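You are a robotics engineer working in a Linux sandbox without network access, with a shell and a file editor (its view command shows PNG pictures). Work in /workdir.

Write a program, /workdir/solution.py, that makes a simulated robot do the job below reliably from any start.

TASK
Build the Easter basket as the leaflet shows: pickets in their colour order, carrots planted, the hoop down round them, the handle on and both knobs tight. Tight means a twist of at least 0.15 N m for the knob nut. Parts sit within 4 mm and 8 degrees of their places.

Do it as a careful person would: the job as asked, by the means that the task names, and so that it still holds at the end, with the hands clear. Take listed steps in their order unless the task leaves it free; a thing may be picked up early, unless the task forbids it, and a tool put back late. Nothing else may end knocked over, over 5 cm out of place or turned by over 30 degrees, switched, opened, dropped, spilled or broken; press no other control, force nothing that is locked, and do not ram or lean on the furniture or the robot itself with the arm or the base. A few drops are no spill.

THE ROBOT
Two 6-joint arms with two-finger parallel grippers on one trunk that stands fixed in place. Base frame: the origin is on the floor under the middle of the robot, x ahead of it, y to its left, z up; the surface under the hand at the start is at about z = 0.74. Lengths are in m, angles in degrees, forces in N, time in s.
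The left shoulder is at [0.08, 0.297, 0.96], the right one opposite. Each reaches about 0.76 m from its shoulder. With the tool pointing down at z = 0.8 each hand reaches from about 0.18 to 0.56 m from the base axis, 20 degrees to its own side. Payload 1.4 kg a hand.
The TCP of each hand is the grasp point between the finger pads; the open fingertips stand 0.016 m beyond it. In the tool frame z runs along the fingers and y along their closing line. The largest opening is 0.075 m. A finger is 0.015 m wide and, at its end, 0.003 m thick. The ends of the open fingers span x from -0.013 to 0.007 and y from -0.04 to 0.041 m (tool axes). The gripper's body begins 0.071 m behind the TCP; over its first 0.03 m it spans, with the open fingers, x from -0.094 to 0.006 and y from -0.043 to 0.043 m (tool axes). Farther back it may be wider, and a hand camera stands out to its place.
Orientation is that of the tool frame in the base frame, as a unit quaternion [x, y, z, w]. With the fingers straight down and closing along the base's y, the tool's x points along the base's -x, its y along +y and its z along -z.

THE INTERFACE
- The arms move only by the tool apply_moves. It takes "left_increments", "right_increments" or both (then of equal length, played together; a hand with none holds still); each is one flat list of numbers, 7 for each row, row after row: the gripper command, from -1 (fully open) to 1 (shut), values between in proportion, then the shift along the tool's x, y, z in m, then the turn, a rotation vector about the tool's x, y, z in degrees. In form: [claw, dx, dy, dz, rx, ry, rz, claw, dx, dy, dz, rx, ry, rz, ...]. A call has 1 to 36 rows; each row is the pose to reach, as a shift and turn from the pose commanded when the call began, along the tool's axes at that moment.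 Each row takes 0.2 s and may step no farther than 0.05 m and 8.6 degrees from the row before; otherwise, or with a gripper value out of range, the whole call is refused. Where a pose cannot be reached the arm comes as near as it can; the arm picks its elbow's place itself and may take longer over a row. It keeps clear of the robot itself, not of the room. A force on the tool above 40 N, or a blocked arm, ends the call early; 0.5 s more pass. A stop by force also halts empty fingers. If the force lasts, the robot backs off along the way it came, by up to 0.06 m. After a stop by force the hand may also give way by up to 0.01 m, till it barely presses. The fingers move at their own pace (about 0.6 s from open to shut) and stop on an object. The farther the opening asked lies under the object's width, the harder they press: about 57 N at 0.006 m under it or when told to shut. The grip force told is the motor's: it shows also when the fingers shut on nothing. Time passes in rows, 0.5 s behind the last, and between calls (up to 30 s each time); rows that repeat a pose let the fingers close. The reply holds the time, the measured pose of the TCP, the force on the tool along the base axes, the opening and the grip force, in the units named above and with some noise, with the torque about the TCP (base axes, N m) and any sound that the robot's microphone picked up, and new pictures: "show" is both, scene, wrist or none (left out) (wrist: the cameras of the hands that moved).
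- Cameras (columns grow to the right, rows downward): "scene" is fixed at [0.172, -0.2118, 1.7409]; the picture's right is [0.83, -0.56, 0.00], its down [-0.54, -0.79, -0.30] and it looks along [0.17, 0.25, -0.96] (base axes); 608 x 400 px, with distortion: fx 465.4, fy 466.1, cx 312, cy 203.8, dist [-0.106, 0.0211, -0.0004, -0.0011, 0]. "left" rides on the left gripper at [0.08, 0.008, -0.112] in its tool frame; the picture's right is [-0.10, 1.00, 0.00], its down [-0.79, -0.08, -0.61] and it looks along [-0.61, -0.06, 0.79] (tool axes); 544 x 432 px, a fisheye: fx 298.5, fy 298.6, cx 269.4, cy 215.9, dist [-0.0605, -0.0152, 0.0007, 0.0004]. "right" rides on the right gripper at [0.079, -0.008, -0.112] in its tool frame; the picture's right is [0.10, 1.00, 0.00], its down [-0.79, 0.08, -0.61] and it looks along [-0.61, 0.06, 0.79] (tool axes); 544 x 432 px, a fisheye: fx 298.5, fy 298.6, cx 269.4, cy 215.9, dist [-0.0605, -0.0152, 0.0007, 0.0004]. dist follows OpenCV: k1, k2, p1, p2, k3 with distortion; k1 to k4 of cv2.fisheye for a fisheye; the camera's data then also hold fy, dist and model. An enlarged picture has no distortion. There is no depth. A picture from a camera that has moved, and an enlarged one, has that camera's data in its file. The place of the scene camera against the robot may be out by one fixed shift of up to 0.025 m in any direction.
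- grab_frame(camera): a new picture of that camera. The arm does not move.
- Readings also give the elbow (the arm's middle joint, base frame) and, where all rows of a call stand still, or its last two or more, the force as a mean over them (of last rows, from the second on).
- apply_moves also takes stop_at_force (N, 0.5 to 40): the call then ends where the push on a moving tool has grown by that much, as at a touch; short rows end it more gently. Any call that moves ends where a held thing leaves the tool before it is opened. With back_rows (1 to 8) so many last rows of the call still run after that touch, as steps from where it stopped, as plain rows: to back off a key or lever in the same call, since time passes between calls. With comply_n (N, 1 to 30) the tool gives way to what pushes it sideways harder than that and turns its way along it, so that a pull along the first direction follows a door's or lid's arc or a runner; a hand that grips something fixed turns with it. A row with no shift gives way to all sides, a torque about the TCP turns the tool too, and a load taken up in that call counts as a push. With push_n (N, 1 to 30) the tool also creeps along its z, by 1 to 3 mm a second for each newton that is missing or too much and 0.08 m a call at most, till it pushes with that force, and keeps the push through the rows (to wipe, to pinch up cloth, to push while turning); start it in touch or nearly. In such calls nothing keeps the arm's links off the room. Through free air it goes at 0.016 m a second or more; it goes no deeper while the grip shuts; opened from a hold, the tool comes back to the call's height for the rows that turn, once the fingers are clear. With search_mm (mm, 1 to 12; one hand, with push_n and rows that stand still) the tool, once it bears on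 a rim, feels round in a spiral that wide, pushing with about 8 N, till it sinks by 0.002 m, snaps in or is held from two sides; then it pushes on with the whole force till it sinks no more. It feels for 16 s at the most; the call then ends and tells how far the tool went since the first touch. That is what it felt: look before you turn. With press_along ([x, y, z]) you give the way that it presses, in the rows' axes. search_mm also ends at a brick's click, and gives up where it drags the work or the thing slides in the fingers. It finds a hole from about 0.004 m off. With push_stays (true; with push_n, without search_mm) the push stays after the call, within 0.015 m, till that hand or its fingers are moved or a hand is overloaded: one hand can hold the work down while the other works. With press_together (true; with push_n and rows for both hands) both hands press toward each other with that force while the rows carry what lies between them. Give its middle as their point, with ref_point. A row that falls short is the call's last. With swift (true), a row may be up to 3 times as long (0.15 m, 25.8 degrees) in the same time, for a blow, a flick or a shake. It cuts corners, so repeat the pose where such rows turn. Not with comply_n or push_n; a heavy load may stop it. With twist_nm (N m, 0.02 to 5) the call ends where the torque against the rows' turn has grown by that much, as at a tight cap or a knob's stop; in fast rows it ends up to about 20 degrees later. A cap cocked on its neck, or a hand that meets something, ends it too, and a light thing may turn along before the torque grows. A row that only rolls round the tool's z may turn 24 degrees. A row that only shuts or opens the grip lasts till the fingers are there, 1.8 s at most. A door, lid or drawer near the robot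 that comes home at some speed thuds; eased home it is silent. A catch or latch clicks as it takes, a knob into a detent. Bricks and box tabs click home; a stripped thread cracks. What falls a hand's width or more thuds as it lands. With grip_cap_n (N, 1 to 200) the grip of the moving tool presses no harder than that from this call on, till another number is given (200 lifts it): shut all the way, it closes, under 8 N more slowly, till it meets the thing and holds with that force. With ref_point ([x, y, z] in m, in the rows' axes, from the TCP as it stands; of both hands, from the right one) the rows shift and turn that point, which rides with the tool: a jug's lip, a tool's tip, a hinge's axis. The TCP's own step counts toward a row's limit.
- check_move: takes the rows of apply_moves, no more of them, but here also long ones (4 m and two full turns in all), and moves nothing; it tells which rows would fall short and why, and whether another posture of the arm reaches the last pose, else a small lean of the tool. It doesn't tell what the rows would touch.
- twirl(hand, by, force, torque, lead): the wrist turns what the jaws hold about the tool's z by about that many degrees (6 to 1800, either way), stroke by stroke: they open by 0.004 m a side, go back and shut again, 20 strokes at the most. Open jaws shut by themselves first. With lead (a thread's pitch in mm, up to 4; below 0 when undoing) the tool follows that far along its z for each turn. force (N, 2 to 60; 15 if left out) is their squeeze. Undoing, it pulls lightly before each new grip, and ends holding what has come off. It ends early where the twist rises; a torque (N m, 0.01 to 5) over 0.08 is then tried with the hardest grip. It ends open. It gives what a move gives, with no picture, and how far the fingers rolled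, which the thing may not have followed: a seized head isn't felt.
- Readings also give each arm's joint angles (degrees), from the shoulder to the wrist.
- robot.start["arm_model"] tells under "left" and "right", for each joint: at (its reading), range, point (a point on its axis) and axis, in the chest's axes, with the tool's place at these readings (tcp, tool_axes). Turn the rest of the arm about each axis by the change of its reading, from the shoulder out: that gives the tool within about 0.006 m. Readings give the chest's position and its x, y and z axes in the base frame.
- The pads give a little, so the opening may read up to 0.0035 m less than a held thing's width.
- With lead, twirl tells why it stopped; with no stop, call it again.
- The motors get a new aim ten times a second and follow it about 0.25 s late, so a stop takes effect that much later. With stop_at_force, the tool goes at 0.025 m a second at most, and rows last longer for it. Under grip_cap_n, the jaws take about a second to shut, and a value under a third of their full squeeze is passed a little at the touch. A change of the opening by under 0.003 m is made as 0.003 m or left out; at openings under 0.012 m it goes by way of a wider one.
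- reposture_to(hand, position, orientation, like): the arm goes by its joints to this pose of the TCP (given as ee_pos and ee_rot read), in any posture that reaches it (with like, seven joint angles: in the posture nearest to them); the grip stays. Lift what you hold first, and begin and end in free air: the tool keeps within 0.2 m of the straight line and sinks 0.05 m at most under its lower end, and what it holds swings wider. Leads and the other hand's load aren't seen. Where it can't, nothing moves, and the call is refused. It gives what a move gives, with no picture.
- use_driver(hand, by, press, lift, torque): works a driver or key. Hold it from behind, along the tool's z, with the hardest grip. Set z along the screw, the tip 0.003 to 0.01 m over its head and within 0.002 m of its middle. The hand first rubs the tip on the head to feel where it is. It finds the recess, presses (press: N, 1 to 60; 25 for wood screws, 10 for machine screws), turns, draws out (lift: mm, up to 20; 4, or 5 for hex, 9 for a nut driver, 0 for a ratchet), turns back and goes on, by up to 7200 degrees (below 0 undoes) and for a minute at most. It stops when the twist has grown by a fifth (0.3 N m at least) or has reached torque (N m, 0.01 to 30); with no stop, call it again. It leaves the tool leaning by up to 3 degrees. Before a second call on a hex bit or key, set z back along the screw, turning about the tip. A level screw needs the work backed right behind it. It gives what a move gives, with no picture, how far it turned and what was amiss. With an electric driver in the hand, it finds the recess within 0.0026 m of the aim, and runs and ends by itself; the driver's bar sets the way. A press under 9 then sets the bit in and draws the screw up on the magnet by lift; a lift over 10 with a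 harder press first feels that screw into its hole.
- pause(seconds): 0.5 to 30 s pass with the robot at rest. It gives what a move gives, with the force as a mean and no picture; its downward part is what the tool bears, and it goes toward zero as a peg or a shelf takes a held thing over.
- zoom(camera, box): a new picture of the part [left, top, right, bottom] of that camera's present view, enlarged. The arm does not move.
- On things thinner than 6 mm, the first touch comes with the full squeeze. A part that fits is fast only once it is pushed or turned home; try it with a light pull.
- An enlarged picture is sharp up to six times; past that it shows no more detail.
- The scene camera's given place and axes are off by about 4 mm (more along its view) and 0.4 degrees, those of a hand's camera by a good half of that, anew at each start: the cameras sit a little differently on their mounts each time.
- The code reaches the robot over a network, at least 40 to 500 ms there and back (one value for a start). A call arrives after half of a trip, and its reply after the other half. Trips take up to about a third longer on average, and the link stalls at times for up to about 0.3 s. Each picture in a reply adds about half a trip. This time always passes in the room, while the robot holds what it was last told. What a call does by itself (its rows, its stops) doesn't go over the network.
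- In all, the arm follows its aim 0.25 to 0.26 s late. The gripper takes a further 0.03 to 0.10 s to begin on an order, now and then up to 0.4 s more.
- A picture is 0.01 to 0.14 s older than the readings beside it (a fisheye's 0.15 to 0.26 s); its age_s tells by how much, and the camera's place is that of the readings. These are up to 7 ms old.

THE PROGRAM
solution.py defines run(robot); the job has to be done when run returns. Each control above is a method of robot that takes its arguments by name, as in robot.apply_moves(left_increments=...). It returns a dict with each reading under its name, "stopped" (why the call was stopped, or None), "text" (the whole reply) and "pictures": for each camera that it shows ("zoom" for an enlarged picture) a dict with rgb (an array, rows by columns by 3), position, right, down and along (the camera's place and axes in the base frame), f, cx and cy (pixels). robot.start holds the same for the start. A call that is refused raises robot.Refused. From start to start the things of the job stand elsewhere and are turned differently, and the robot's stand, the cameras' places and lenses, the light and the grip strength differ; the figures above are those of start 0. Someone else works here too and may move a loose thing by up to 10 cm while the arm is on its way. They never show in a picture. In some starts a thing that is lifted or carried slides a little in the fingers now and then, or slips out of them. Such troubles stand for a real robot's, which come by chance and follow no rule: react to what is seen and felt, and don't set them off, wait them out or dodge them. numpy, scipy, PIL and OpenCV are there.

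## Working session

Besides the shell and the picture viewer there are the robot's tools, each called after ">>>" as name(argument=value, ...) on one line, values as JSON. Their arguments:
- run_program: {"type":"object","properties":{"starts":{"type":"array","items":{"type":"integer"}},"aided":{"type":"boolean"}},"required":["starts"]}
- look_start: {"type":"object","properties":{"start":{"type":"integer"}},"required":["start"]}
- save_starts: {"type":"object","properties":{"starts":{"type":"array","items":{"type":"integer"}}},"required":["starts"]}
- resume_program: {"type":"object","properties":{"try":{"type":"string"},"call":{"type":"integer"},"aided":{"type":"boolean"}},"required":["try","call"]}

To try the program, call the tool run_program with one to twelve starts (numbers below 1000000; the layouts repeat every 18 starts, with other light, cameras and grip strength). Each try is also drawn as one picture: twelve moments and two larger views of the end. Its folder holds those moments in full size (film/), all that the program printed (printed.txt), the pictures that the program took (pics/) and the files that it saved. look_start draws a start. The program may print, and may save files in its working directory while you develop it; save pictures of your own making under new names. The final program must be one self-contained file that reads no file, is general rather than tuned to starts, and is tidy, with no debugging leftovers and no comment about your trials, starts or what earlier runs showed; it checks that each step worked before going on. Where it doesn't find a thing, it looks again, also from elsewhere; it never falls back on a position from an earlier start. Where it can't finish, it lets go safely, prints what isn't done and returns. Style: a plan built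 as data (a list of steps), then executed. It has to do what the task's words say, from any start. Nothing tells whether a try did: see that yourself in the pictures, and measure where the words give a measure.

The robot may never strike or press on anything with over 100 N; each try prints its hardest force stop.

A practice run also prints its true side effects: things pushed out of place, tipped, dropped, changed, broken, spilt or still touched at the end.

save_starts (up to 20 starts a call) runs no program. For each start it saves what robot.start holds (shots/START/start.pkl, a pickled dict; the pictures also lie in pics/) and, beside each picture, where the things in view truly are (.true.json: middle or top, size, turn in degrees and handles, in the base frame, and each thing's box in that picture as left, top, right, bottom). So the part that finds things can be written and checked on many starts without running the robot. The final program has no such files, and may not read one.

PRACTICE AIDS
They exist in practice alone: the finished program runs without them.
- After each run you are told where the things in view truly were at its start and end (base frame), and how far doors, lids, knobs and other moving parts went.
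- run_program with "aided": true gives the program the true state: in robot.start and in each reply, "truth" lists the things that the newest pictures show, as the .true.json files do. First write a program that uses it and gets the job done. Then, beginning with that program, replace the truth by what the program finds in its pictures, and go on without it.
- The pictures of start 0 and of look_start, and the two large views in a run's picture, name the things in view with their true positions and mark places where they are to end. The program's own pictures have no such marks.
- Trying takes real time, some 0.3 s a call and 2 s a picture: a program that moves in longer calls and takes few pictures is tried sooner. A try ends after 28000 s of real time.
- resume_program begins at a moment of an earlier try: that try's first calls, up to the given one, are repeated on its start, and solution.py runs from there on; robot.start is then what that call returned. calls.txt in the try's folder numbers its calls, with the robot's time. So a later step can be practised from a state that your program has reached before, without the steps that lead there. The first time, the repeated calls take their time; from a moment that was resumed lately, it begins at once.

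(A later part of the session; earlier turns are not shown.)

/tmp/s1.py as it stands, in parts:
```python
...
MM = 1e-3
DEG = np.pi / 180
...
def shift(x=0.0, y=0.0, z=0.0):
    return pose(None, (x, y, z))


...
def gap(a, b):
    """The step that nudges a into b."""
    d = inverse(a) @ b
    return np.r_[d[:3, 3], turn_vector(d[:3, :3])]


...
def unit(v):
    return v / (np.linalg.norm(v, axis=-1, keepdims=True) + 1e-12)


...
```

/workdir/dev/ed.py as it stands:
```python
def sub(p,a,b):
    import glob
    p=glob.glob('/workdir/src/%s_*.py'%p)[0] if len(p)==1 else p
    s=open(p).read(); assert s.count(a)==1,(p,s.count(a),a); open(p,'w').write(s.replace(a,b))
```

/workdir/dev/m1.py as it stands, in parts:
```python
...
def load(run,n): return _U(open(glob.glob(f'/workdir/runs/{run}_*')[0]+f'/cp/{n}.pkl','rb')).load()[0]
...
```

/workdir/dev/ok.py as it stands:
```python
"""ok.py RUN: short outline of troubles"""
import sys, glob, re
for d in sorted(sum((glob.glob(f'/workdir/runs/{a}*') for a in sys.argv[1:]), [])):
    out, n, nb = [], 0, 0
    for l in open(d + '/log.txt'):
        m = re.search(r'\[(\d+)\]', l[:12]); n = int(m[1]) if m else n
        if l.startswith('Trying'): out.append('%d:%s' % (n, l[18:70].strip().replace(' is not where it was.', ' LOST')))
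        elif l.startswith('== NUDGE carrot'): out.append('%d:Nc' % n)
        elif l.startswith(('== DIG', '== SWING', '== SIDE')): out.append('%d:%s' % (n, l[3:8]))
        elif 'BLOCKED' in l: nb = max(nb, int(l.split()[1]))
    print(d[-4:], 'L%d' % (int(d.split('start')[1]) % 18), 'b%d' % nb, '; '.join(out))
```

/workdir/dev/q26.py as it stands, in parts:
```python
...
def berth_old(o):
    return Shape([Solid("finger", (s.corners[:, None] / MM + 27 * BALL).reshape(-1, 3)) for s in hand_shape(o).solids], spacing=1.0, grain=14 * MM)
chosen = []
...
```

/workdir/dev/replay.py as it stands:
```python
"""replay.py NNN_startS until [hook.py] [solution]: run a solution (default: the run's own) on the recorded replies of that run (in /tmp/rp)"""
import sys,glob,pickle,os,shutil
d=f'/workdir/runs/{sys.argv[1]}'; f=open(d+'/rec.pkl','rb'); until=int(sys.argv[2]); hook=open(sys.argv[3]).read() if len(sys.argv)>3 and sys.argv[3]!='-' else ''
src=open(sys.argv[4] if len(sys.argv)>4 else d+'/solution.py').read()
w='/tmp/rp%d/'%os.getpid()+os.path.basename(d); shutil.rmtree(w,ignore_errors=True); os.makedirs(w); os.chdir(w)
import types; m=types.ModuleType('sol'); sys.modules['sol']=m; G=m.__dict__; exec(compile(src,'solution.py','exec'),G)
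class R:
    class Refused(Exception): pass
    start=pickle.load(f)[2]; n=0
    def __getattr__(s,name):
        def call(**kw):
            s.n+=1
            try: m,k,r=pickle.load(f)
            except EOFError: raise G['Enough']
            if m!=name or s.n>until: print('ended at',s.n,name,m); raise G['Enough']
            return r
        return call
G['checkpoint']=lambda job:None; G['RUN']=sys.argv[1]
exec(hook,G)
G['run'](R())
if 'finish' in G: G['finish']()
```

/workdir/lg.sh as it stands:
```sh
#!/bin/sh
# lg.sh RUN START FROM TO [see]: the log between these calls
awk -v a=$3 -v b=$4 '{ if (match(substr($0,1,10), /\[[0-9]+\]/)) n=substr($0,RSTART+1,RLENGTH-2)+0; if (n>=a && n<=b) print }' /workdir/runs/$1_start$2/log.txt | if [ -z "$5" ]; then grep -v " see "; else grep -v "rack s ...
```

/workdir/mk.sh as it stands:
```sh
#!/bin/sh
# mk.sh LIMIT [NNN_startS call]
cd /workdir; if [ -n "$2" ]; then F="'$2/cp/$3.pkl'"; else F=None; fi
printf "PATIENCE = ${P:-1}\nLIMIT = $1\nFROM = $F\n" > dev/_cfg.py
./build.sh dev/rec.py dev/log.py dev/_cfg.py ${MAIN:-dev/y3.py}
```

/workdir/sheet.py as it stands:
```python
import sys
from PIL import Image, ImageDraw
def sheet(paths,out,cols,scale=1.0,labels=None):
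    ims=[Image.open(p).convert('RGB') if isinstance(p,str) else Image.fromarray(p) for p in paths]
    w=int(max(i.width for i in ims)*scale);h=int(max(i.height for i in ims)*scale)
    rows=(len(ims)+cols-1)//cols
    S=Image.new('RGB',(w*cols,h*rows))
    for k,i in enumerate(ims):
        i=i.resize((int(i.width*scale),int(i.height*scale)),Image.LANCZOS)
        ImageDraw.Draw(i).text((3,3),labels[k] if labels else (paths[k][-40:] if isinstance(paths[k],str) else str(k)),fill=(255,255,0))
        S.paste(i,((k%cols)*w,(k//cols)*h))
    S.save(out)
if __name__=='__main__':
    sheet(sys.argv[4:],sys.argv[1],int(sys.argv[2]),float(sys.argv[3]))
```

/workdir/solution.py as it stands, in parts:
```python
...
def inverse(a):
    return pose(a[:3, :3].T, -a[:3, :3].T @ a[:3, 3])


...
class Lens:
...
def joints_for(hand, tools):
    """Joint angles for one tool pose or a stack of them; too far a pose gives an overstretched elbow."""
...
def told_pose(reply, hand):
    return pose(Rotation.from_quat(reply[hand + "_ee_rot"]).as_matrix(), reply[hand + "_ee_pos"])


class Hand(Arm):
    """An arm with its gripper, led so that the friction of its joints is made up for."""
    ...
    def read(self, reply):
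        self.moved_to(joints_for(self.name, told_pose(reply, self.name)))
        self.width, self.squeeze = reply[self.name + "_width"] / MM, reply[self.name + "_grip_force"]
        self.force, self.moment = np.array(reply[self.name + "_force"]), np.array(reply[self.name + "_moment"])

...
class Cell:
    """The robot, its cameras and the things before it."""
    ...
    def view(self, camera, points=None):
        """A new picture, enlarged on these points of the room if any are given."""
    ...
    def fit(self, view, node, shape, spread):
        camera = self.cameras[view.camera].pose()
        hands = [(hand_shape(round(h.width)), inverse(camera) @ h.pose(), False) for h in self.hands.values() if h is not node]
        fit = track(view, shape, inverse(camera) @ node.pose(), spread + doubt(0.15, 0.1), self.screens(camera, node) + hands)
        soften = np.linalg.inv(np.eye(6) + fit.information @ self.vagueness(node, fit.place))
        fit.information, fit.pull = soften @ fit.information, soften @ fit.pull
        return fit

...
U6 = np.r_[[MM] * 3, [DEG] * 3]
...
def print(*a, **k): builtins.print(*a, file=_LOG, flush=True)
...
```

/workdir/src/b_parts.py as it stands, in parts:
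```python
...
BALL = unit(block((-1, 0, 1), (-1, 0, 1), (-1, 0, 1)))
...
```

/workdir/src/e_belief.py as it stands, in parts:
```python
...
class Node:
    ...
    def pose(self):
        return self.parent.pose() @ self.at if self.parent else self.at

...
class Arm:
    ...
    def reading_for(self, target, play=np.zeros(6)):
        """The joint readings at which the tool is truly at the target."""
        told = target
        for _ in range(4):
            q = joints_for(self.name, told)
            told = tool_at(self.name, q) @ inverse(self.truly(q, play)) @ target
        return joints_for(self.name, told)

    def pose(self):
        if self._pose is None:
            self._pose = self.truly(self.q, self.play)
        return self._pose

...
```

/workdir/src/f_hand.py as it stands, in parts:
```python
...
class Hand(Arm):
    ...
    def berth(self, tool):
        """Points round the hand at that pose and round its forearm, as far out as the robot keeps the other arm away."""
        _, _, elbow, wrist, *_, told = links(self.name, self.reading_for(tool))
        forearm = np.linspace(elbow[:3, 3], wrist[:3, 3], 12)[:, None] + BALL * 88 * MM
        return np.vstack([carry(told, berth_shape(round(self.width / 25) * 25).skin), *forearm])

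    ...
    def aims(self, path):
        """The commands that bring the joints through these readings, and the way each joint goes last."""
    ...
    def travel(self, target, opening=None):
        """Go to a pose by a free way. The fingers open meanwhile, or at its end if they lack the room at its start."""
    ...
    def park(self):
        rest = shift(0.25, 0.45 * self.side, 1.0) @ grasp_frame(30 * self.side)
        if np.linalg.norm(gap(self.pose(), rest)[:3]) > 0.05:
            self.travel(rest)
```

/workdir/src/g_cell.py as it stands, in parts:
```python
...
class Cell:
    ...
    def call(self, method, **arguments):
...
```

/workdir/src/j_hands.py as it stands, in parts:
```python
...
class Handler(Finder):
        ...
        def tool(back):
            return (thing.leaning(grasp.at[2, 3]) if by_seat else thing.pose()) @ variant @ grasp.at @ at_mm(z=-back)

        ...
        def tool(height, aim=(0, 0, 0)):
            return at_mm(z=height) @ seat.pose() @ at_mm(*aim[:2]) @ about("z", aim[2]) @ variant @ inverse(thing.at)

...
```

```bash
cd /workdir && python3 - <<'E'
import sys; sys.path.insert(0,'dev')
from ed import sub
sub('b', '+ 52 * BALL', '+ 42 * BALL')
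sub('f', 'BALL * 88 * MM', 'BALL * 77 * MM')
sub('f', '''    def begin_anew(self):''', '''    def barred(self, tool):
        """Whether the robot would stop this arm short of that pose for the other arm's sake."""
        step = gap(self.aim, self.aims([self.reading_for(tool)])[0][0])
        row = [float(v) for v in (1 - self.opening / 37.5, *step[:3], *step[3:] / DEG)]
        return "other arm" in self.cell.call("check_move", **{self.name + "_increments": row})["text"]

    def begin_anew(self):''')
sub('i', '''        berth = np.vstack([worker.berth(tool) for tool in (worker.pose(), *bound_for)])
''', '''        berth, margin = np.vstack([worker.berth(tool) for tool in (worker.pose(), *bound_for)]), 3 * MM
''')
sub('i', "berth, floor=0) > 18 * MM", "berth, 60 * MM, floor=0) > margin")
sub('i', '''                    hand.travel(tool, 75)
                    return hand
        return None
''', '''                    hand.travel(tool, 75)
                    nearer = shift(*unit(tool[:3, 3] - middle) * 6 * MM)
                    if not any(worker.barred(nearer @ goal) for goal in bound_for):
                        return hand
                margin += 10 * MM
        hand.park()
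        return None
''')
sub('j', "seat.marks * MM), tool(0))", "seat.marks * MM),\n                                                  tool(seat.release - 6))")
E
P=12 ./mk.sh 99; sed -i 's/^Hand.travel = .*/&\nHand.barred = lambda s, t: False\nHand.park = lambda s: None/; s/27 \* BALL/42 * BALL/' dev/q26.py;  timeout 550 python3 dev/q26.py 075_start2063 075_start2068 075_start2053  072_start2048; sed -n 300,407p src/c_sight.py
```

```text
075_start2063 blue 35/25/65; yell 35/25/65; pink 35/25/65; yell 35/15/85; pink 35/15/84
075_start2068 blue none; yell none; pink 35/35/72; carr 30/25/27; blue 35/35/78>none; yell 35/35/79>none; pink 35/35/87>35/35/42; knob 30/15/86
075_start2053 blue 35/35/42; yell 42/45/87; pink 35/35/27; carr 42/35/64; yell none; blue none; lila none; knob 30/15/48>35/15/48
072_start2048 yell 35/35/86; blue 35/35/72; lila 35/35/72; carr 35/35/87>35/35/27; blue 35/25/27; yell 42/45/72; pink 42/45/57; knob 30/15/49>35/15/49

GRID = 4 * MM
AREA = np.stack(np.meshgrid(np.arange(0.12, 0.78, GRID), np.arange(-0.52, 0.46, GRID), indexing="ij"), -1)


def cell_of(points):
    """The indices into AREA of these points."""
    index = np.rint((points[..., :2] - AREA[0, 0]) / GRID).astype(int)
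    return tuple(np.clip(index[..., k], 0, AREA.shape[k] - 1) for k in (0, 1))


def stencil(kind, rest):
    """Points on a resting thing's paint and points just round it, with the weight of each."""
    rng, skin = np.random.default_rng(0), kind.shape.skin
    on = carry(rest, skin[np.min([s.distance(skin) for s in kind.shape.solids if s.paint == kind.paint], 0) < 0.1 * MM])
    round_it = rng.uniform(on.min(0) - 12 * MM, on.max(0) + 12 * MM, (1500, 3))
    round_it[:, 2] = np.median(on[:, 2])
    apart = cKDTree(on[:, :2]).query(round_it[:, :2])[0]
    on, round_it = rng.permutation(on)[:70], round_it[(apart > 7 * MM) & (apart < 12 * MM)][:50]
    return np.vstack([on, round_it]), np.r_[np.full(len(on), 1 / len(on)), np.full(len(round_it), -1 / len(round_it))]


def likely_poses(view, camera, paint, kind, rests, allowed, count=4):
    """Where in the allowed part of AREA the paint in a view best suits a thing that lies in one of these ways."""
    paint = paint * view.streaks() if kind.paint == "white" else paint
    mask, back, margin = cv2.GaussianBlur(paint, (0, 0), 1.2), inverse(camera), 32

    @functools.lru_cache(maxsize=None)
    def layer(level):
        points = carry(back, np.dstack([AREA, np.full(allowed.shape, TABLE + level * GRID)]))
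        return np.pad(sampled(mask, view.project(points)) * view.shows(points), margin)

    best, poses, which = np.zeros(allowed.shape, np.float32), [], np.zeros(allowed.shape, int)
    for rest in rests:
        points, weights = stencil(kind, rest)
        period = 360 / len(kind.variants) if abs(rest[2, 2]) > 0.999 else 360
        for yaw in np.arange(0, period, 6 * MM / np.linalg.norm(points[:, :2], axis=1).max() / DEG):
            score = np.zeros_like(best)
            for (i, j, level), weight in zip(np.rint(carry(about("z", yaw), points) / GRID).astype(int), weights):
                score += float(weight) * layer(level)[margin + i:, margin + j:][:best.shape[0], :best.shape[1]]
            which[score > best], best = len(poses), np.maximum(best, score)
            poses.append(about("z", yaw) @ rest)
    best, found = best * allowed, []
    while len(found) < count and best.max() > 0.3:
        peak = np.unravel_index(best.argmax(), best.shape)
        found.append(shift(*AREA[peak], TABLE) @ poses[which[peak]])
        best[np.linalg.norm(AREA - AREA[peak], axis=-1) < 20 * MM] = 0
    return found


class Poll:
    """Several views vote on how a thing lies: a pixel's vote is 1 on its paint, 0 where it may be hidden, else below 0."""

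    def __init__(self, kind, floor):
        self.kind, self.floor, self.sights, rng = kind, floor, [], np.random.default_rng(0)
        faces = np.vstack([solid.faces for solid in kind.shape.solids]) - kind.shape.middle
        paints = np.array([kind.paints.index(solid.paint) for solid in kind.shape.solids for _ in solid.faces])
        normals = np.cross(faces[:, 1] - faces[:, 0], faces[:, 2] - faces[:, 0])
        areas = np.cumsum(np.linalg.norm(normals, axis=1))
        chosen = rng.permutation(np.searchsorted(areas, np.linspace(0, areas[-1], 400, endpoint=False)))
        self.points = (rng.dirichlet((1, 1, 1), len(chosen))[..., None] * faces[chosen]).sum(1)
        self.normals, self.paints = unit(normals[chosen]), paints[chosen]

    def add(self, view, camera, votes):
        pixels_per_mm = view.focal[0] * MM / (camera[2, 3] - TABLE)
        blurred = {mm: [cv2.GaussianBlur(image, (0, 0), mm * pixels_per_mm) for image in votes] for mm in (3, 1.5, 0.7)}
        self.sights.append((view, camera, blurred))

    def votes(self, points, paints, blur):
        above = points[..., 2] > self.floor[cell_of(points)]
        for view, camera, blurred in self.sights:
            seen = carry(inverse(camera), points)
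            votes = np.choose(paints, [sampled(image, view.project(seen)) for image in blurred[blur]])
            yield votes * view.shows(seen) * above, unit(points - camera[:3, 3])

    def tally(self, turns, places, blur, count):
        """The votes that the thing's silhouettes gather at each of these poses, and the most that they could."""
        points = self.points[:count] @ turns.transpose(0, 2, 1) + places[:, None]
        normals = self.normals[:count] @ turns.transpose(0, 2, 1)
        areas = [(votes, abs((normals * rays).sum(-1))) for votes, rays in self.votes(points, self.paints[:count], blur)]
        return sum((votes * area).mean(1) for votes, area in areas), sum(area.mean(1) for _, area in areas)

    def gathered(self, at):
        return self.tally(at[None, :3, :3], carry(at, [self.kind.shape.middle]), 0.7, None)[0][0]

    def winner(self):
        """The pose with the most votes, and their mean there."""
        rng = np.random.default_rng(0)
        cells = np.concatenate([np.dstack([AREA, np.full(AREA.shape[:2], TABLE + z)]) for z in np.arange(0.002, 0.2, GRID)])
        votes = sum(votes for votes, _ in self.votes(cells, self.paints.max(), 1.5))
        cells = cells.reshape(-1, 3)[np.argsort(-votes, None)[:len(self.kind.shape.skin)]]
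        turns = Rotation.random(30000, random_state=0).as_matrix()
        anchors = rng.choice(self.points[self.paints == self.paints.max()], len(turns))
        places = rng.choice(cells, len(turns)) - (turns @ anchors[..., None])[..., 0]
        for blur, rivals, count, stride in ((3, 300, 50, 8 * MM), (1.5, 40, 120, 4 * MM), (0.7, 6, 400, 2 * MM)):
            kept = np.argsort(-self.tally(turns, places, blur, count)[0])[:rivals]
            turns = np.vstack([turns[kept], turns[kept] * (1, -1, -1)])
            places, scores = np.vstack([places[kept]] * 2), np.full(2 * rivals, -np.inf)
            for _ in range(int(200 / blur)):
                shifts, spins = rng.normal(size=(2, len(turns), 3)) * stride * rng.uniform(size=(2, len(turns), 1)) ** 2
                spins[:, 2] *= 4 if self.kind.shape.size < SMALL else 1
                tried = turns @ Rotation.from_rotvec(spins * 3 / self.kind.shape.size).as_matrix(), places + shifts
                gathered = self.tally(*tried, blur, count)[0]
                better = gathered > scores
                turns[better], places[better], scores[better] = tried[0][better], tried[1][better], gathered[better]
        scores, most = self.tally(turns, places, blur, count)
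        best = np.argmax(scores * (1 + 0.01 * turns[:, 2, 2]))
        return pose(turns[best], places[best]) @ shift(*-self.kind.shape.middle), scores[best] / most[best]
```

```bash
cd /workdir && cat > dev/hk5.py <<'E'
Hand.barred = lambda s, t: False
_acc = Cell.accept
def _accept(cell, view, node, fit):
    tr = cell.robot.n >= 140 and node.name == 'pink picket' and isinstance(node.parent, Arm)
    if tr:
        h = node.parent; a = node.at.copy(); sd = (np.sqrt(np.diag(cell.belief.cover[node.block, node.block])) / U6).round(1)
        base = next(t for t in cell.things if t.name == 'base'); p0 = (inverse(base.pose()) @ node.pose())[:3, 3] / MM
    _acc(cell, view, node, fit)
    if tr:
        builtins.print(cell.robot.n, view.camera[0], 'n', fit.count, 'sd', sd, 'step', (gap(a, node.at) / U6).round(1), p0.round(1), ((inverse(base.pose()) @ node.pose())[:3, 3] / MM).round(1))
Cell.accept = _accept
E
timeout 560 python3 dev/replay.py 075_start2068 168 dev/hk5.py /workdir/solution.py | tail -20
```

```text
141 l n 57 sd [2.4 0.5 1.  0.4 1.5 0.4] step [-0.1 -0.1  0.  -0.   0.  -0. ] [348.1   0.2  31.8] [348.    0.1  31.8]
143 l n 58 sd [1.5 0.2 0.9 0.1 1.  0.3] step [ 0.1  0.   0.  -0.   0.   0. ] [47.4 42.  35.8] [47.5 42.  35.8]
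146 r n 82 sd [1.4 0.2 0.8 0.1 1.  0.3] step [ 0.5 -0.  -1.2 -0.1 -0.2  0. ] [45.6 41.1 32.6] [46.3 41.3 31.2]
147 l n 32 sd [0.3 0.1 0.4 0.1 0.2 0.3] step [-0. -0.  0.  0. -0. -0.] [46.5 42.2 30.7] [46.5 42.2 30.8]
150 r n 86 sd [1.1 0.2 0.6 0.1 0.7 0.3] step [ 0.1 -0.   0.1  0.   0.1  0.1] [45.9 47.3 31.3] [46.3 47.2 31.5]
151 l n 32 sd [0.4 0.2 0.4 0.1 0.2 0.3] step [-0.  -0.   0.1 -0.   0.  -0. ] [47.  47.6 31.3] [46.9 47.6 31.4]
156 r n 88 sd [1.6 0.2 0.7 0.1 1.  0.3] step [ 0.1  0.  -0.5  0.  -0.   0.1] [46.  49.  33.1] [46.1 49.3 32.4]
157 l n 34 sd [0.4 0.2 0.5 0.1 0.2 0.3] step [-0.  -0.1 -0.  -0.  -0.  -0. ] [46.2 49.7 31.5] [46.2 49.7 31.5]
ended at 160 apply_moves zoom
fitted 3 calls 160 real 43 busy 0
```

```bash
cd /workdir && ./lg.sh 075 2063 312 358 see | grep -v "hoop\|knob\|handle" | cut -c1-120
```

```text
 [312] see r base share 0.93/0.95 n 393 moved [-1.1 -1.8 1.1 0. -0.1 -0.]
== INSPECT
[313] t597 r travel [0.313 -0.064 0.991] err [-1.7 0.3 -1.5 0.1 0.7 -0.2] F [1.3 1.7 1.] w 74.9 0.0
 [314] see r base share 0.95/0.97 n 217 moved [2.1 -2.7 -0.2 -0.3 -0.3 -0.2]
 [315] see r carrot share 0.92/0.96 n 47 moved [0.2 0.5 0.2 -2. 0. -0.]
 [315] see r carrot share 0.94/0.96 n 60 moved [-0.8 0. 0.9 0.9 1.3 -0.]
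 [315] see r carrot share 0.89/0.92 n 67 moved [0.2 0.5 0.6 0. -1.5 -0.]
 [315] see r pink picket share 1.00/1.00 n 32 moved [-0. 0.1 0.2 -0.2 0.4 0.2]
 [315] see r yellow picket share 0.99/0.99 n 40 moved [1. -1.3 -1.1 0.6 0.3 0.3]
 [315] see r blue picket share 1.00/1.00 n 19 moved [-0. 0. 0.1 -0. -0. -0.]
 [315] see r lilac picket share 1.00/1.00 n 56 moved [-0.3 0.1 0.1 -0. -0. -0.1]
[316] t601 l travel [0.325 0.112 1.005] err [1.2 -0.4 2. 0.2 -0.1 -0.1] F [1.4 -0.4 1.2] w 74.9 0.0
 [317] see l base share 0.85/0.88 n 271 moved [1.1 -1.2 1.1 -0.3 -0.3 0.4]
 [318] see l carrot share 0.87/0.87 n 53 moved [-0.8 0.2 2.3 3.2 -0.3 -0.]
 [318] see l carrot share 0.89/0.89 n 55 moved [-1. -0.6 2.3 -0.8 3.9 -0.]
 [318] see l carrot share 0.90/0.90 n 63 moved [-0.6 0.1 2.4 2.9 -0.2 0.]
 [318] see l pink picket share 0.92/0.92 n 102 moved [0.4 0.3 0.5 0.1 0.2 -0.6]
 [318] see l yellow picket share 1.00/1.00 n 115 moved [0.2 0.1 0.2 0.2 -0. -0.2]
 [318] see l blue picket share 1.00/1.00 n 87 moved [0.2 0.1 -0. 0. -0.1 -0.1]
 [318] see l lilac picket share 1.00/1.00 n 71 moved [-0.1 0.2 -0.2 -0. -0.1 -0.]
 worst [1.1 0.5 0.8 2.7 0.4] carrots [np.float64(2.1), np.float64(2.7), np.float64(2.2)] 
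== TAKE left lilac picket tilt 45 [0.585 0.213 0.746]
[319] t606 r travel [0.25 -0.45 1.] err [1.4 -0.1 0.4 0.4 -0.3 -0.5] F [-2.2 2.1 -1.4] w 74.9 0.0
[320] t607 l grip 19 F [1.3 -0.1 0.8] w 18.4 0.0
[321] t611 l travel [0.581 0.242 0.852] err [-3.2 -2. -1.9 1.1 0.3 -0.7] F [3.9 0.1 0.6] w 18.4 0.0
 [322] see l yellow picket share 0.09/0.09 n 113 moved [0.7 1.4 -1. 3.4 -1.8 -6.5]
 [322] see l yellow picket share 0.10/0.10 n 113 moved [1. 1.8 -1.3 3.6 -2.6 -8.6]
 [322] see l blue picket share 0.00/0.00 n 108 moved [0.2 0.1 -0.2 -0.2 0.4 -0.1]
 [322] see l blue picket share 0.33/0.41 n 113 moved [11.4 13.6 0.6 -6.3 -1.1 -1.9]
 [322] see l lilac picket share 0.02/0.02 n 59 moved [0.2 1.8 0.1 -0.9 -0.3 0.7]
 [322] see l lilac picket share 0.08/0.08 n 61 moved [0.2 0.6 -1. -9.5 2.6 0.6]
 [322] see l lilac picket share 0.02/0.02 n 59 moved [0.2 1.8 0.1 -0.9 -0.3 0.7]
 [322] see l lilac picket share 0.08/0.08 n 61 moved [0.2 0.6 -1. -9.5 2.6 0.6]
 [322] see l base share 0.29/0.30 n 293 moved [-11.1 7.2 -3.1 0.1 -0.6 -1.6]
 [322] see l base share 0.43/0.44 n 287 moved [-19.6 2.8 -4. 0.4 -0.2 0.5]
 [322] see l pink picket share 0.04/0.04 n 46 moved [0.4 0.6 -3.1 0.3 -0.2 0.]
 [322] see l pink picket share 0.03/0.03 n 51 moved [-0.1 0.2 -1.1 -0.4 2.4 -0.]
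 [322] see l yellow picket share 0.13/0.21 n 95 moved [-11.1 6.4 1.9 0.5 0.8 -1.7]
 [322] see l yellow picket share 0.73/0.73 n 18 moved [-0.9 1.8 -3.6 -4.7 -15.2 -1.7]
 [322] see l blue picket share 0.03/0.05 n 119 moved [-6.3 3.8 3.1 -0.2 0.2 -1.]
 [322] see l blue picket share 0.08/0.11 n 106 moved [-1.1 0.8 0. -6.3 -7. -0.6]
 [322] see l lilac picket share 0.03/0.05 n 121 moved [-5.9 3.9 3.9 -0.3 0.3 -0.8]
 [322] see l lilac picket share 0.43/0.56 n 112 moved [-4.6 4.9 -4.7 -8.9 -7.4 -1.5]
Trying again: the picket rack is not where it was.
== LOCATE picket rack [0.523 0.179 0.749]
[323] t614 l glide z162.7 err [1.7 0.4 11.4 -0.9 -0.1 0.9] F [5. 1.5 0.2] w 18.4 0.0
[324] t615 l glide z227.2 err [2.3 0.4 1.2 -0.3 -0. 0.5] F [9.2 1.9 2.2] w 18.4 0.0
 [325] see l base share 0.78/0.82 n 372 moved [5.2 -0.3 -1.5 -0.1 -0.4 0.1]
 [325] see l base share 0.79/0.83 n 376 moved [5.2 0.7 -1. 0. -0. -1.]
[326] t620 l travel [0.25 0.45 1.] err [0.5 -0.5 0.7 -0.3 0.4 0.] F [2.5 2.2 1.6] w 18.4 0.0
 [327] see s base share 0.97/0.98 n 321 moved [-1.8 0.3 -0.1 -0.1 -0.1 1.3]
[328] t623 l travel [0.3 0.23 0.97] err [0.3 1.2 0.3 0.1 0.1 0.4] F [0.2 0.6 1.7] w 74.9 0.0
 [329] see l base share 0.87/0.89 n 278 moved [1.1 -0.5 0.6 -0.1 -0.3 0.2]
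 found at [0.522 0.179 0.749] lean 0 low -0.1
CHECKPOINT 329 fitted 7 real 748
== TAKE left lilac picket tilt 45 [0.584 0.213 0.746]
[330] t632 l grip 19 F [0. 0.4 0.] w 18.7 0.1
[331] t636 l travel [0.58 0.242 0.852] err [3.5 -0.7 4.4 -0.6 0.2 0.5] F [3. 1. 1.1] w 18.7 0.0
 [332] see l lilac picket share 0.99/0.99 n 58 moved [-0.1 -0.4 -1. 2.5 5.3 -1.]
 [332] see l base share 0.69/0.72 n 311 moved [-8. 1.9 1.1 -0. 0.7 -0.6]
 [332] see l base share 0.69/0.70 n 311 moved [-9.3 -1.1 0.1 0.1 0.6 -0.5]
Trying again: out of reach.
CHECKPOINT 332 fitted 7 real 764
== TAKE left lilac picket tilt 20 rough [0.578 0.215 0.745]
[333] t647 l travel [0.56 0.224 0.861] err [-1. 0.9 -3.1 0.8 0.6 -0.3] F [4.6 -1.6 0.] w 38.9 0.0
 [334] see l lilac picket share 0.99/0.99 n 64 moved [0.1 -0.6 -1.6 -0.5 -6. 0.4]
 [334] see l base share 0.95/0.95 n 16 moved [8. 1.3 -0.8 0.1 -0.3 0.9]
[335] t648 l glide z121.3 err [-1.2 -0.6 0.3 0.1 0.2 0.] F [-5.9 1. -1.5] w 38.9 0.1
 [336] see l lilac picket share 1.00/1.00 n 118 moved [-0. -0. 0.3 -0.2 0.2 -0.]
[337] t651 l glide z89.3 err [4.1 -0.3 5.7 0.3 -1. -0.3] F [-1.5 -0.3 1.4] w 38.9 0.1
 [338] see l lilac picket share 0.98/0.98 n 118 moved [-0.1 0.2 0.3 0. 0.1 0.6]
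[339] t653 l glide z72.5 err [1.7 0.6 0.9 0.1 -0.3 -0.1] F [-3.4 0.2 0.3] w 38.9 0.0
 [340] see l lilac picket share 0.97/0.97 n 118 moved [-0. 0.2 0.5 0. 0. 0.3]
[341] t654 l grip 0 F [-5. 1. 0.7] w 24.1 51.5
[342] t657 l glide z99.4 err [-1.2 0.2 -0.7 -0. 0.4 -0.] F [0.1 0.5 -1.1] w 23.8 50.6
 [344] see l lilac picket share 0.97/0.98 n 109 moved [-0.7 -1. -1.8 -1.2 0.5 0.4]
== LOWER left lilac picket base [0.447 -0.063 0.746]
[345] t665 l travel [0.447 -0.061 0.842] err [2.6 -0.2 0.5 -0.6 0.1 0.] F [-0.1 0.5 -0.2] w 23.8 51.0
 [346] see l base share 0.55/0.66 n 294 moved [4.3 -2.9 -0.1 0.1 -0.3 -0.1]
 [346] see l base share 0.92/0.93 n 296 moved [9.6 -0.5 2.3 -0.4 -0. 0.1]
 [346] see l lilac picket share 0.85/0.85 n 22 moved [-0.1 -0.1 -0.1 -0.1 -0. -0.]
[347] t669 r travel [0.314 -0.136 0.909] err [0.3 -2.4 -0.1 0.3 0.2 0.1] F [2.2 0.6 1.4] w 74.9 0.1
[348] t670 l glide z99.0 err [-5.1 4.2 -6.8 1.6 1.1 -0.5] F [-0.8 0.9 0.6] w 23.8 51.0
 [349] see r base share 0.96/0.96 n 120 moved [-2.9 2.4 0.8 -0.1 0.2 0.4]
 [349] see r lilac picket share 0.17/0.20 n 94 moved [-1.9 -0. -2.7 -4.2 0.3 0.5]
 [349] see r lilac picket share 0.50/0.50 n 95 moved [2.5 -12.8 0.4 -3.1 -1.4 2.3]
 [350] see r base share 0.94/0.96 n 331 moved [0.2 -0.3 -0.4 0.1 -0.1 -0.1]
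 [350] see r lilac picket share 0.51/0.51 n 121 moved [4.9 -14.2 -6. -2.2 0. 0.2]
 [350] see r lilac picket share 1.00/1.00 n 79 moved [3.4 -15.3 23.5 -4. -2.1 2.3]
 [351] see l base share 0.34/0.36 n 31 moved [-3.4 -0.5 0.2 -0. 0.3 0.1]
[352] t674 l glide z54.8 err [0.1 -11.8 36.1 -1.6 -3. 0.6] F [0.5 -1.9 13.5] w 23.8 51.5
 BLOCKED 1 [1.3 -14.1 0.1] aim [-0.1 0.1 0.]
[353] t676 l glide z75.8 err [2.6 -8.2 11.4 -1.2 -2. 0.9] F [2. -2. 3.5] w 23.8 51.1
 [354] see r base share 0.93/0.93 n 138 moved [-0.4 0. 0.5 -0.1 0. 0.1]
 [354] see r lilac picket share 0.00/0.00 n 72 moved [-0.4 0.5 -0.1 0.1 0.2 -0.1]
 [354] see r lilac picket share 0.63/0.88 n 66 moved [-4.3 22.9 -8.7 1.5 4.1 -1.8]
 [355] see l base share 0.08/0.14 n 44 moved [-0.1 0.1 -0.2 0. -0.1 -0.1]
 [355] see l base share 0.14/0.41 n 43 moved [5.8 2.5 -0.1 0. -0. 11.7]
 [355] see l carrot share 0.06/0.10 n 83 moved [-0.5 -0.2 -0.4 -0.5 -0.2 -0.]
 [355] see l carrot share 0.20/0.30 n 91 moved [-1. 2.1 1.1 -7.7 3.4 0.]
 [356] see l base share 0.37/0.51 n 313 moved [1.7 -8.5 -2.7 0.1 0.2 1.1]
 [356] see l base share 0.84/0.86 n 314 moved [8.8 -8.6 4.8 -0.4 -0.4 -0.5]
 [356] see l lilac picket share 0.11/0.13 n 29 moved [1.2 0.7 -1. 0.6 -0.2 0.]
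Trying again: the lilac picket is not where it was.
[357] t679 l glide z165.2 err [4.1 -5.3 10.4 -1.7 -1.9 0.7] F [3.5 -1.7 -0.3] w 23.8 50.8
[358] t681 l glide z252.6 err [-1.3 1.1 2.7 0.3 -0.3 -0.3] F [6.5 -4.4 3.4] w 23.8 50.8
```

```bash
cd /workdir && cat > dev/n6.py <<'E'
import pickle, sys
exec(open('/workdir/solution.py').read().split('# ---- dev harness')[0])
np.set_printoptions(precision=1, suppress=True, linewidth=200)
f = open('/workdir/runs/%s/rec.pkl' % sys.argv[1], 'rb'); h = sys.argv[2]; a, b = map(int, sys.argv[3:5])
for n in range(b + 1):
    m, kw, r = pickle.load(f)
    if n == 0: mount = inverse(told_pose(r, h)) @ Lens(r['pictures'][h]).told
    if n >= a:
        if h + '_increments' in kw:
            v = np.array(kw[h + '_increments']).reshape(-1, 7); d = np.diff(np.vstack([np.zeros(7), v]), axis=0)[-3:, 1:4]
            print(n, 'move', len(v), np.linalg.norm(d, axis=1) * 1000, np.array(r[h + '_ee_pos']) * 1000, joints_for(h, told_pose(r, h)), np.array(r[h + '_joint angles']), r['clock'])
        elif kw.get('camera') == h:
            p = list(r['pictures'].values())[0]; T = Lens(p).told @ inverse(mount)
            print(n, m, T[:3, 3] * 1000, joints_for(h, T), p.get('age_s'), r.get('clock'))
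E
python3 dev/n6.py 075_start2063 left 316 352
```

```text
316 move 15 [28.4 22.2  0. ] [328.2 120.7 990.2] [-22.8 -17.6 127.   28.1 -27.7 -24.2] [ 22.8 -17.6   0.  127.   28.1  62.3 -24.2] 601.4
317 grab_frame [328.3 121.8 989.6] [-22.6 -17.6 127.1  28.2 -27.8 -24.4] 0.2 None
318 zoom [328.3 121.8 989.6] [-22.6 -17.6 127.1  28.2 -27.8 -24.4] 0.184 None
320 move 1 [0.] [327.4 120.6 990.1] [-22.8 -17.7 127.1  28.1 -27.9 -24.2] [ 22.9 -17.7   0.  127.2  28.   62.3 -24.2] 607.4
321 move 16 [17.7  7.7  0. ] [574.7 249.3 846.9] [  3.7  70.4  28.2  82.7 -43.8 -84.1] [ -3.7  69.8   0.   29.3  81.9  46.2 -83.9] 611.2
322 grab_frame [575.6 250.3 846.2] [  3.8  70.6  27.9  82.6 -43.7 -84. ] 0.201 None
323 move 5 [10.3 10.3 15.6] [577.7 250.2 909.4] [  3.9  62.5  29.7  83.7 -44.4 -84.3] [ -3.9  62.5   0.   29.8  83.6  45.6 -84.3] 613.9
324 move 5 [10.2 10.2 10.3] [580.3 250.3 961.8] [  4.2  55.2  32.5  81.9 -45.4 -84.5] [ -4.2  55.    0.   32.9  81.6  44.6 -84.4] 615.4
325 grab_frame [580.8 251.2 960.7] [  4.3  55.3  32.5  81.8 -45.4 -84.6] 0.182 None
326 move 19 [22.7  6.   0. ] [ 240.7  443.1 1001.2] [35.8  4.9 95.8 84.2  2.3 -4.9] [-35.8   4.9   0.   95.8  84.2  92.3  -4.9] 620.5
328 move 8 [32.  30.5  0. ] [294.2 239.9 971. ] [-12.1  11.6  96.3  81.8  -0.2  12.2] [12.1 11.5  0.  96.3 81.8 89.8 12.2] 623.1
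329 grab_frame [294.5 240.  971.2] [-12.   11.7  96.2  82.   -0.2  12.2] 0.186 None
330 move 1 [0.] [293.3 238.7 970.3] [-12.3  11.8  96.3  82.   -0.1  12.8] [12.3 11.7  0.  96.4 81.9 89.9 12.7] 631.7
331 move 17 [9.5 6.9 0. ] [580.8 250.8 852.3] [  3.7  69.   29.7  80.4 -43.6 -83.7] [ -3.8  68.9   0.   30.   80.3  46.4 -83.8] 635.7
332 grab_frame [581.6 251.7 851.9] [  3.8  69.6  28.5  81.  -43.6 -83.9] 0.203 None
333 move 21 [2.3 1.  0. ] [551.8 237.3 852.8] [-5.8 52.3 57.2 56.8 -0.4 14.9] [ 5.8 52.2  0.  57.3 56.7 89.6 14.9] 646.9
334 grab_frame [551.3 237.6 852.9] [-5.8 52.2 57.4 56.7 -0.4 14.9] 0.184 None
335 move 4 [4.5 4.5 4.5] [561.1 222.7 856.6] [-9.7 56.7 48.1 61.9  6.9 15.4] [ 9.7 56.6  0.  48.4 61.7 96.8 15.4] 648.5
336 grab_frame [560.7 222.8 856.7] [-9.7 56.5 48.4 61.8  6.8 15.4] 0.213 None
337 move 9 [3.8 3.8 3.8] [577.4 227.7 829.9] [-8.8 60.6 46.8 57.7  6.6 14.9] [ 8.8 60.6  0.  46.9 57.6 96.5 14.9] 651.1
338 zoom [576.7 227.8 829.7] [-8.8 60.5 47.1 57.6  6.5 14.9] 0.211 None
339 move 6 [3.7 3.7 3.7] [581.1 229.9 808.5] [-8.6 63.8 45.6 56.5  6.9 15.3] [ 8.6 63.8  0.  45.5 56.5 96.9 15.2] 653.0
340 zoom [580.6 229.8 808.6] [-8.6 63.7 45.6 56.5  6.9 15.2] 0.188 None
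341 move 1 [0.] [581.2 230.  808.4] [-8.6 63.8 45.5 56.5  6.9 15.2] [ 8.6 63.9  0.  45.4 56.5 97.  15.2] 654.1
342 move 10 [2.5 2.9 2.8] [580.  229.7 834.3] [-8.6 63.4 40.5 62.3  6.7 15.3] [ 8.6 63.5  0.  40.3 62.4 96.8 15.2] 656.7
343 grab_frame [579.7 230.  834.1] [-8.6 63.4 40.4 62.4  6.8 15.2] 0.195 None
344 zoom [579.7 230.  834.1] [-8.6 63.4 40.4 62.4  6.8 15.2] 0.209 None
345 move 36 [15.9 10.9  0. ] [454.7 -44.1 837.4] [-40.2  65.4  35.5  69.5 -13.8 -48.1] [ 40.2  65.5   0.   35.4  69.5  76.1 -48.1] 665.2
346 grab_frame [455.6 -43.8 837.4] [-40.1  65.8  34.7  69.9 -13.9 -48.2] 0.188 None
348 move 3 [6.  2.4 2.4] [458.5 -37.7 828.1] [-39.1  72.1  24.4  76.5 -14.8 -48.8] [ 39.2  72.2   0.   24.2  76.7  75.2 -48.8] 670.4
351 zoom [460.9 -38.7 823.6] [-39.1  73.8  21.9  77.1 -14.8 -48.9] 0.182 None
352 move 9 [3.9 3.9 3.9] [461.9 -37.2 826.3] [-39.   71.5  25.9  75.3 -14.7 -51.2] [ 39.   71.5   0.   26.   75.3  75.3 -51.2] 673.7
```

```bash
cd /workdir && grep -E "^ *\[(322|325|329|332|334|336)\].*(rack|hoop|handle|knob|base)" runs/075_start2063/log.txt | sed 's/  */ /g' | cut -c1-110; cd runs/075_start2063/ov; python3 /workdir/sheet.py /workdir/v/a.png 2 1 322.jpg 332.jpg 346.jpg 350.jpg
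```

```text
 [322] see l picket rack share 0.10/0.14 n 166 moved [ 0.4 2.8 -3.5 0.2 -0.1 -0. ]
 [322] see l picket rack share 0.45/0.45 n 153 moved [-11.8 21.7 -1.4 -0.1 -0.1 4.7]
 [322] see l base share 0.29/0.30 n 293 moved [-11.1 7.2 -3.1 0.1 -0.6 -1.6]
 [322] see l base share 0.43/0.44 n 287 moved [-19.6 2.8 -4. 0.4 -0.2 0.5]
 [322] see l carrot rack share 0.57/0.57 n 88 moved [-0.9 -6.3 7.2 -0.7 0. -0.1]
 [322] see l carrot rack share 0.78/0.78 n 77 moved [-16.3 -15.9 1.8 -0.4 -0.1 -0.3]
 [322] see l hoop share 0.40/0.41 n 170 moved [-5. -6.6 -0.8 0.1 0.4 -0.7]
 [322] see l hoop share 0.41/0.42 n 161 moved [-27. -15.2 -2.8 -0.2 0.5 4.4]
 [322] see l knob nut share 0.72/0.75 n 51 moved [-13.1 16.5 -1.5 0.7 0.4 -2.3]
 [322] see l knob nut share 0.96/0.96 n 55 moved [-17.9 13. -1.8 0.3 -0.1 -1. ]
 [325] see l base share 0.78/0.82 n 372 moved [ 5.2 -0.3 -1.5 -0.1 -0.4 0.1]
 [325] see l base share 0.79/0.83 n 376 moved [ 5.2 0.7 -1. 0. -0. -1. ]
 [325] see l carrot rack share 0.24/0.33 n 56 moved [ 8.1 -9.4 2.3 -0.5 0. -1. ]
 [325] see l carrot rack share 0.97/0.97 n 70 moved [11.4 22.5 -0.2 0. -0. 1.1]
 [325] see l hoop share 0.64/0.77 n 378 moved [ 2.7 4.8 -0.9 0.2 0.1 0.4]
 [325] see l hoop share 0.64/0.77 n 376 moved [ 3. 5.4 -0.7 0.1 0.2 -0.3]
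 [325] see l handle share 0.53/0.81 n 70 moved [ 0.4 2.8 -1.1 0.1 0.2 0.4]
 [325] see l handle share 0.58/0.80 n 61 moved [-22.8 8.3 -0.5 0. 0.2 -1.4]
 [325] see l knob nut share 0.20/0.25 n 71 moved [ 0.3 -10.5 0.5 -0. 0.1 0.1]
 [325] see l knob nut share 0.94/0.94 n 72 moved [22.5 -9. -0.1 -0. -0. 0.2]
 [325] see l knob nut share 0.88/0.88 n 70 moved [ 2.4 -0.3 1.6 -0.1 -0.1 0.1]
 [325] see l picket rack share 0.24/0.32 n 98 moved [ -1. -4. -11.5 4.4 0.9 -6.8]
 [325] see l picket rack share 0.21/0.27 n 128 moved [ 2.9 -16.3 -7.3 -4.2 -4.1 -1. ]
 [325] see l picket rack share 1.00/1.00 n 101 moved [ 3. 8.9 2.8 -0.9 -0.6 7.2]
 [325] see l picket rack share 0.57/0.57 n 94 moved [10.4 -0.1 5.4 0.2 1.3 5.4]
 [329] see l base share 0.87/0.89 n 278 moved [ 1.1 -0.5 0.6 -0.1 -0.3 0.2]
 [329] see l carrot rack share 1.00/1.00 n 144 moved [-0.4 -1.9 -0.1 -0.2 -0.1 -0. ]
 [329] see l hoop share 0.83/0.86 n 479 moved [-0.2 -2.3 -1.3 -0.1 0.1 -0.4]
 [329] see l hoop share 0.81/0.83 n 478 moved [-2.2 -2.9 -0.3 -0. 0.1 -0.2]
 [329] see l handle share 0.84/0.94 n 227 moved [ 0.3 -1.1 0.2 0. -0.1 0.1]
 [329] see l handle share 0.83/0.94 n 227 moved [ 0.6 -1.1 0.1 0.1 -0.1 0.2]
 [329] see l knob nut share 1.00/1.00 n 78 moved [-5. -3.6 -0.1 -0.1 0.1 0.2]
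 [329] see l knob nut share 0.97/0.97 n 72 moved [-1.2 2.5 -2.3 0.1 0.3 0.1]
 [329] see l picket rack share 0.97/0.97 n 130 moved [-0.7 -0.4 -1.1 -0. 0.1 0.3]
 [332] see l picket rack share 0.93/0.93 n 163 moved [-9.9 4.6 -6.5 0.7 1.8 0.1]
 [332] see l base share 0.69/0.72 n 311 moved [-8. 1.9 1.1 -0. 0.7 -0.6]
 [332] see l base share 0.69/0.70 n 311 moved [-9.3 -1.1 0.1 0.1 0.6 -0.5]
 [332] see l carrot rack share 0.80/0.80 n 87 moved [-1.5 -4.1 1.7 -0.3 -0.1 -0.6]
 [332] see l carrot rack share 0.80/0.80 n 88 moved [ 2. -6.2 0.4 -0.1 -0. -1.3]
 [332] see l hoop share 0.58/0.62 n 342 moved [-1.5 -3.1 0.8 -0.1 -0.1 -0.2]
 [332] see l hoop share 0.48/0.52 n 335 moved [ -0.1 -14.4 0.3 -0.1 -0.1 -8.4]
 [332] see l knob nut share 0.93/0.93 n 51 moved [-3.6 4.1 0. 0.1 0. -0.6]
 [332] see l knob nut share 0.94/0.94 n 47 moved [-8.4 1.7 -2. 0.2 0.2 -0.7]
 [334] see l picket rack share 0.98/0.98 n 86 moved [ 7. -2.9 1.3 -0.1 -0.7 -0.6]
 [334] see l base share 0.95/0.95 n 16 moved [ 8. 1.3 -0.8 0.1 -0.3 0.9]
 [336] see l picket rack share 0.98/0.98 n 77 moved [ 0.7 0.2 1.1 -0.1 -0. -0. ]
```

```bash
cd /workdir && python3 dev/ok.py 06 07 2>&1 | cut -c1-330; ls runs | tail -50 | tr '\n' ' '
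```

```text
1030 L4 b1 
1031 L5 b3 618:handle LOST; 623:handle LOST; 628:handle LOST; 633:handle LOST
1035 L9 b2 
1036 L10 b0 73:left arm stopped: stopped in row 24 (left hand): the; 83:blue picket LOST; 90:blue picket LOST; 97:blue picket LOST
1039 L13 b20 322:blue picket does not go down.; 470:yellow picket LOST; 477:SWING; 489:SWING; 499:SWING; 891:blue picket LOST
1043 L17 b2 625:right arm stopped: it fell short.
1036 L10 b0 
1036 L10 b0 82:ay to bring the blue picket.; 82:ay to bring the blue picket.; 82:ay to bring the blue picket.; 82:ay to bring the blue picket.; 82:ay to bring the blue picket.
1036 L10 b2 90:left arm is held back.; 96:left arm stopped: stopped in row 3 (left hand): the; 112:fingers missed the blue picket.; 112:DIG b
1026 L0 b0 52:cted drop.; 67:cted drop.; 77:DIG l; 82:lilac picket LOST; 87:DIG l; 87:oom for the pink picket.; 87:DIG l; 87:oom for the pink picket.; 87:DIG l; 87:oom for the pink picket.
1033 L7 b1 140:cted drop.; 143:left arm stopped: stopped in row 1 (left hand): the; 158:DIG c; 181:DIG c; 201:DIG c; 225:DIG c; 240:cted drop.; 273:DIG c; 286:cted drop.; 294:DIG p; 316:DIG p; 332:cted drop.; 340:DIG p; 352:cted drop.
1037 L11 b4 214:lilac picket LOST; 275:carrot LOST; 278:Nc; 294:carrot does not sit right.; 294:Nc; 307:carrot does not sit right.; 307:Nc; 406:left arm stopped: it fell short.; 414:left arm stopped: it fell short.; 493:cted drop.; 537:hoop is nowhere to be seen.; 574:hoop is nowhere to be seen.; 611:hoop is nowhere to be seen.;
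1040 L14 b1 178:cted drop.; 257:cted drop.; 270:DIG p; 282:cted drop.; 296:DIG p; 307:pink picket LOST; 317:DIG p; 320:of reach.; 320:DIG p; 334:ay to bring the pink picket.; 334:oom for the pink picket.
1027 L1 b1 48:cted drop.; 59:DIG l; 139:cted drop.; 154:DIG y; 159:of reach.; 159:DIG y; 185:DIG y; 185:oom for the yellow picket.; 185:DIG y; 185:oom for the yellow picket.; 185:DIG y; 185:oom for the yellow picket.; 185:DIG y; 185:oom for the yellow picket.
1028 L2 b0 31:cted drop.; 42:DIG l; 42:lilac picket lies where it cannot be taken.; 42:DIG l; 42:lilac picket lies where it cannot be taken.; 42:DIG l; 42:lilac picket lies where it cannot be taken.; 42:DIG l; 42:lilac picket lies where it cannot be taken.; 42:DIG l; 42:lilac picket lies where it cannot be taken.
1034 L8 b0 42:base stops short of its seat.; 51:base stops short of its seat.; 55:of reach.; 59:of reach.; 68:base stops short of its seat.; 75:base LOST
1041 L15 b0 49:cted drop.; 60:DIG l; 60:lilac picket lies where it cannot be taken.; 60:DIG l; 60:lilac picket lies where it cannot be taken.; 60:DIG l; 60:lilac picket lies where it cannot be taken.; 60:DIG l; 60:lilac picket lies where it cannot be taken.; 60:DIG l; 60:lilac picket lies where it cannot be taken.
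2018 L2 b1 376:SWING; 585:base LOST; 620:base is nowhere to be seen.; 651:base is nowhere to be seen.; 682:base is nowhere to be seen.; 713:base is nowhere to be seen.; 744:base is nowhere to be seen.; 775:base is nowhere to be seen.; 806:base is nowhere to be seen.
2019 L3 b10 187:carrot stops short of its seat.; 223:carrot stops short of its seat.; 239:carrot LOST; 246:Nc; 501:SWING; 895:base LOST; 930:base is nowhere to be seen.; 961:base is nowhere to be seen.; 992:base is nowhere to be seen.; 1023:base is nowhere to be seen.; 1054:base is nowhere to be seen.; 1085:base is nowhere to be
2021 L5 b1 711:base LOST; 748:base is nowhere to be seen.; 779:base is nowhere to be seen.; 810:base is nowhere to be seen.; 841:base is nowhere to be seen.; 872:base is nowhere to be seen.; 903:base is nowhere to be seen.; 934:base is nowhere to be seen.
2024 L8 b2 216:carrot LOST; 221:Nc; 237:carrot does not sit right.; 237:Nc; 252:carrot does not sit right.; 252:Nc
2026 L10 b2 147:left arm stopped: it fell short.; 147:left arm stopped: it fell short.; 147:left arm stopped: it fell short.; 156:picket rack LOST; 193:picket rack is nowhere to be seen.; 226:picket rack is nowhere to be seen.; 259:picket rack is nowhere to be seen.; 292:picket rack is nowhere to be seen.
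2029 L13 b3 397:SWING; 411:SWING
2019 L3 b0 898:lilac picket LOST; 907:ay to bring the lilac picket.; 907:ay to bring the lilac picket.
2026 L10 b1 
2026 L10 b0 
2026 L10 b20 235:pink picket does not go down.
2034 L0 b2 
2036 L2 b2 522:right arm stopped: stopped in row 7 (right hand): th; 537:right arm stopped: stopped in row 5 (right hand): th; 562:right arm stopped: stopped in row 5 (right hand): th; 577:right arm stopped: stopped in row 5 (right hand): th; 592:right arm stopped: stopped in row 5 (right hand): th; 607:right arm stopped: stoppe
2039 L5 b19 350:hoop LOST
2040 L6 b7 253:carrot LOST; 255:Nc; 271:carrot does not sit right.; 271:Nc; 284:carrot does not sit right.; 312:Nc; 355:carrot LOST; 518:carrot LOST
2041 L7 b5 
2044 L10 b3 470:yellow picket LOST
2043 L9 b1 507:pink picket LOST
2045 L11 b0 156:left arm stopped: it fell short.; 164:left arm stopped: it fell short.; 172:left arm stopped: it fell short.; 205:left arm stopped: it fell short.; 213:left arm stopped: it fell short.; 222:left arm stopped: it fell short.; 255:left arm stopped: it fell short.; 300:carrot LOST; 441:of reach.; 461:carrot LOST; 463
2046 L12 b4 206:right arm stopped: stopped in row 5 (right hand): th; 222:DIG c; 426:carrot LOST; 515:Nc
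2048 L14 b3 
2049 L15 b1 327:yellow picket LOST; 370:hoop LOST
2054 L2 b4 
2045 L11 b1 444:left arm stopped: it fell short.; 444:left arm stopped: it fell short.; 444:left arm stopped: it fell short.; 452:picket rack LOST
2045 L11 b0 471:yellow picket LOST; 484:Nc; 499:Nc; 521:Nc
2053 L1 b3 
2055 L3 b1 334:yellow picket LOST; 395:SWING; 407:SWING
2056 L4 b1 
2063 L11 b5 173:left arm stopped: it fell short.; 183:left arm stopped: it fell short.; 193:left arm stopped: it fell short.; 322:picket rack LOST; 332:of reach.; 356:lilac picket LOST; 565:yellow picket LOST; 575:yellow picket LOST; 588:yellow picket LOST; 601:yellow picket LOST; 612:yellow picket LOST; 623:yellow picket LOST; 
2068 L16 b20 168:pink picket stops short of its seat.; 317:carrot LOST; 358:DIG c; 626:pink picket does not go down.
2069 L17 b1 
057_start1012 058_start1012 059_start1018 060_start1030 060_start1031 060_start1035 060_start1036 060_start1039 060_start1043 061_start1036 062_start1036 063_start1036 064_start1026 064_start1033 064_start1037 064_start1040 065_start1027 065_start1028 065_start1034 065_start1041 066_start2018 066_start2019 066_start2021 066_start2024 066_start2026 066_start2029 067_start2019 068_start2026 069_start2026 070_start2026 071_start2034 071_start2036 071_start2039 071_start2040 071_start2041 071_start2044 072_start2043 072_start2045 072_start2046 072_start2048 072_start2049 072_start2054 073_start2045 074_start2045 075_start2053 075_start2055 075_start2056 075_start2063 075_start2068 075_start2069 
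```

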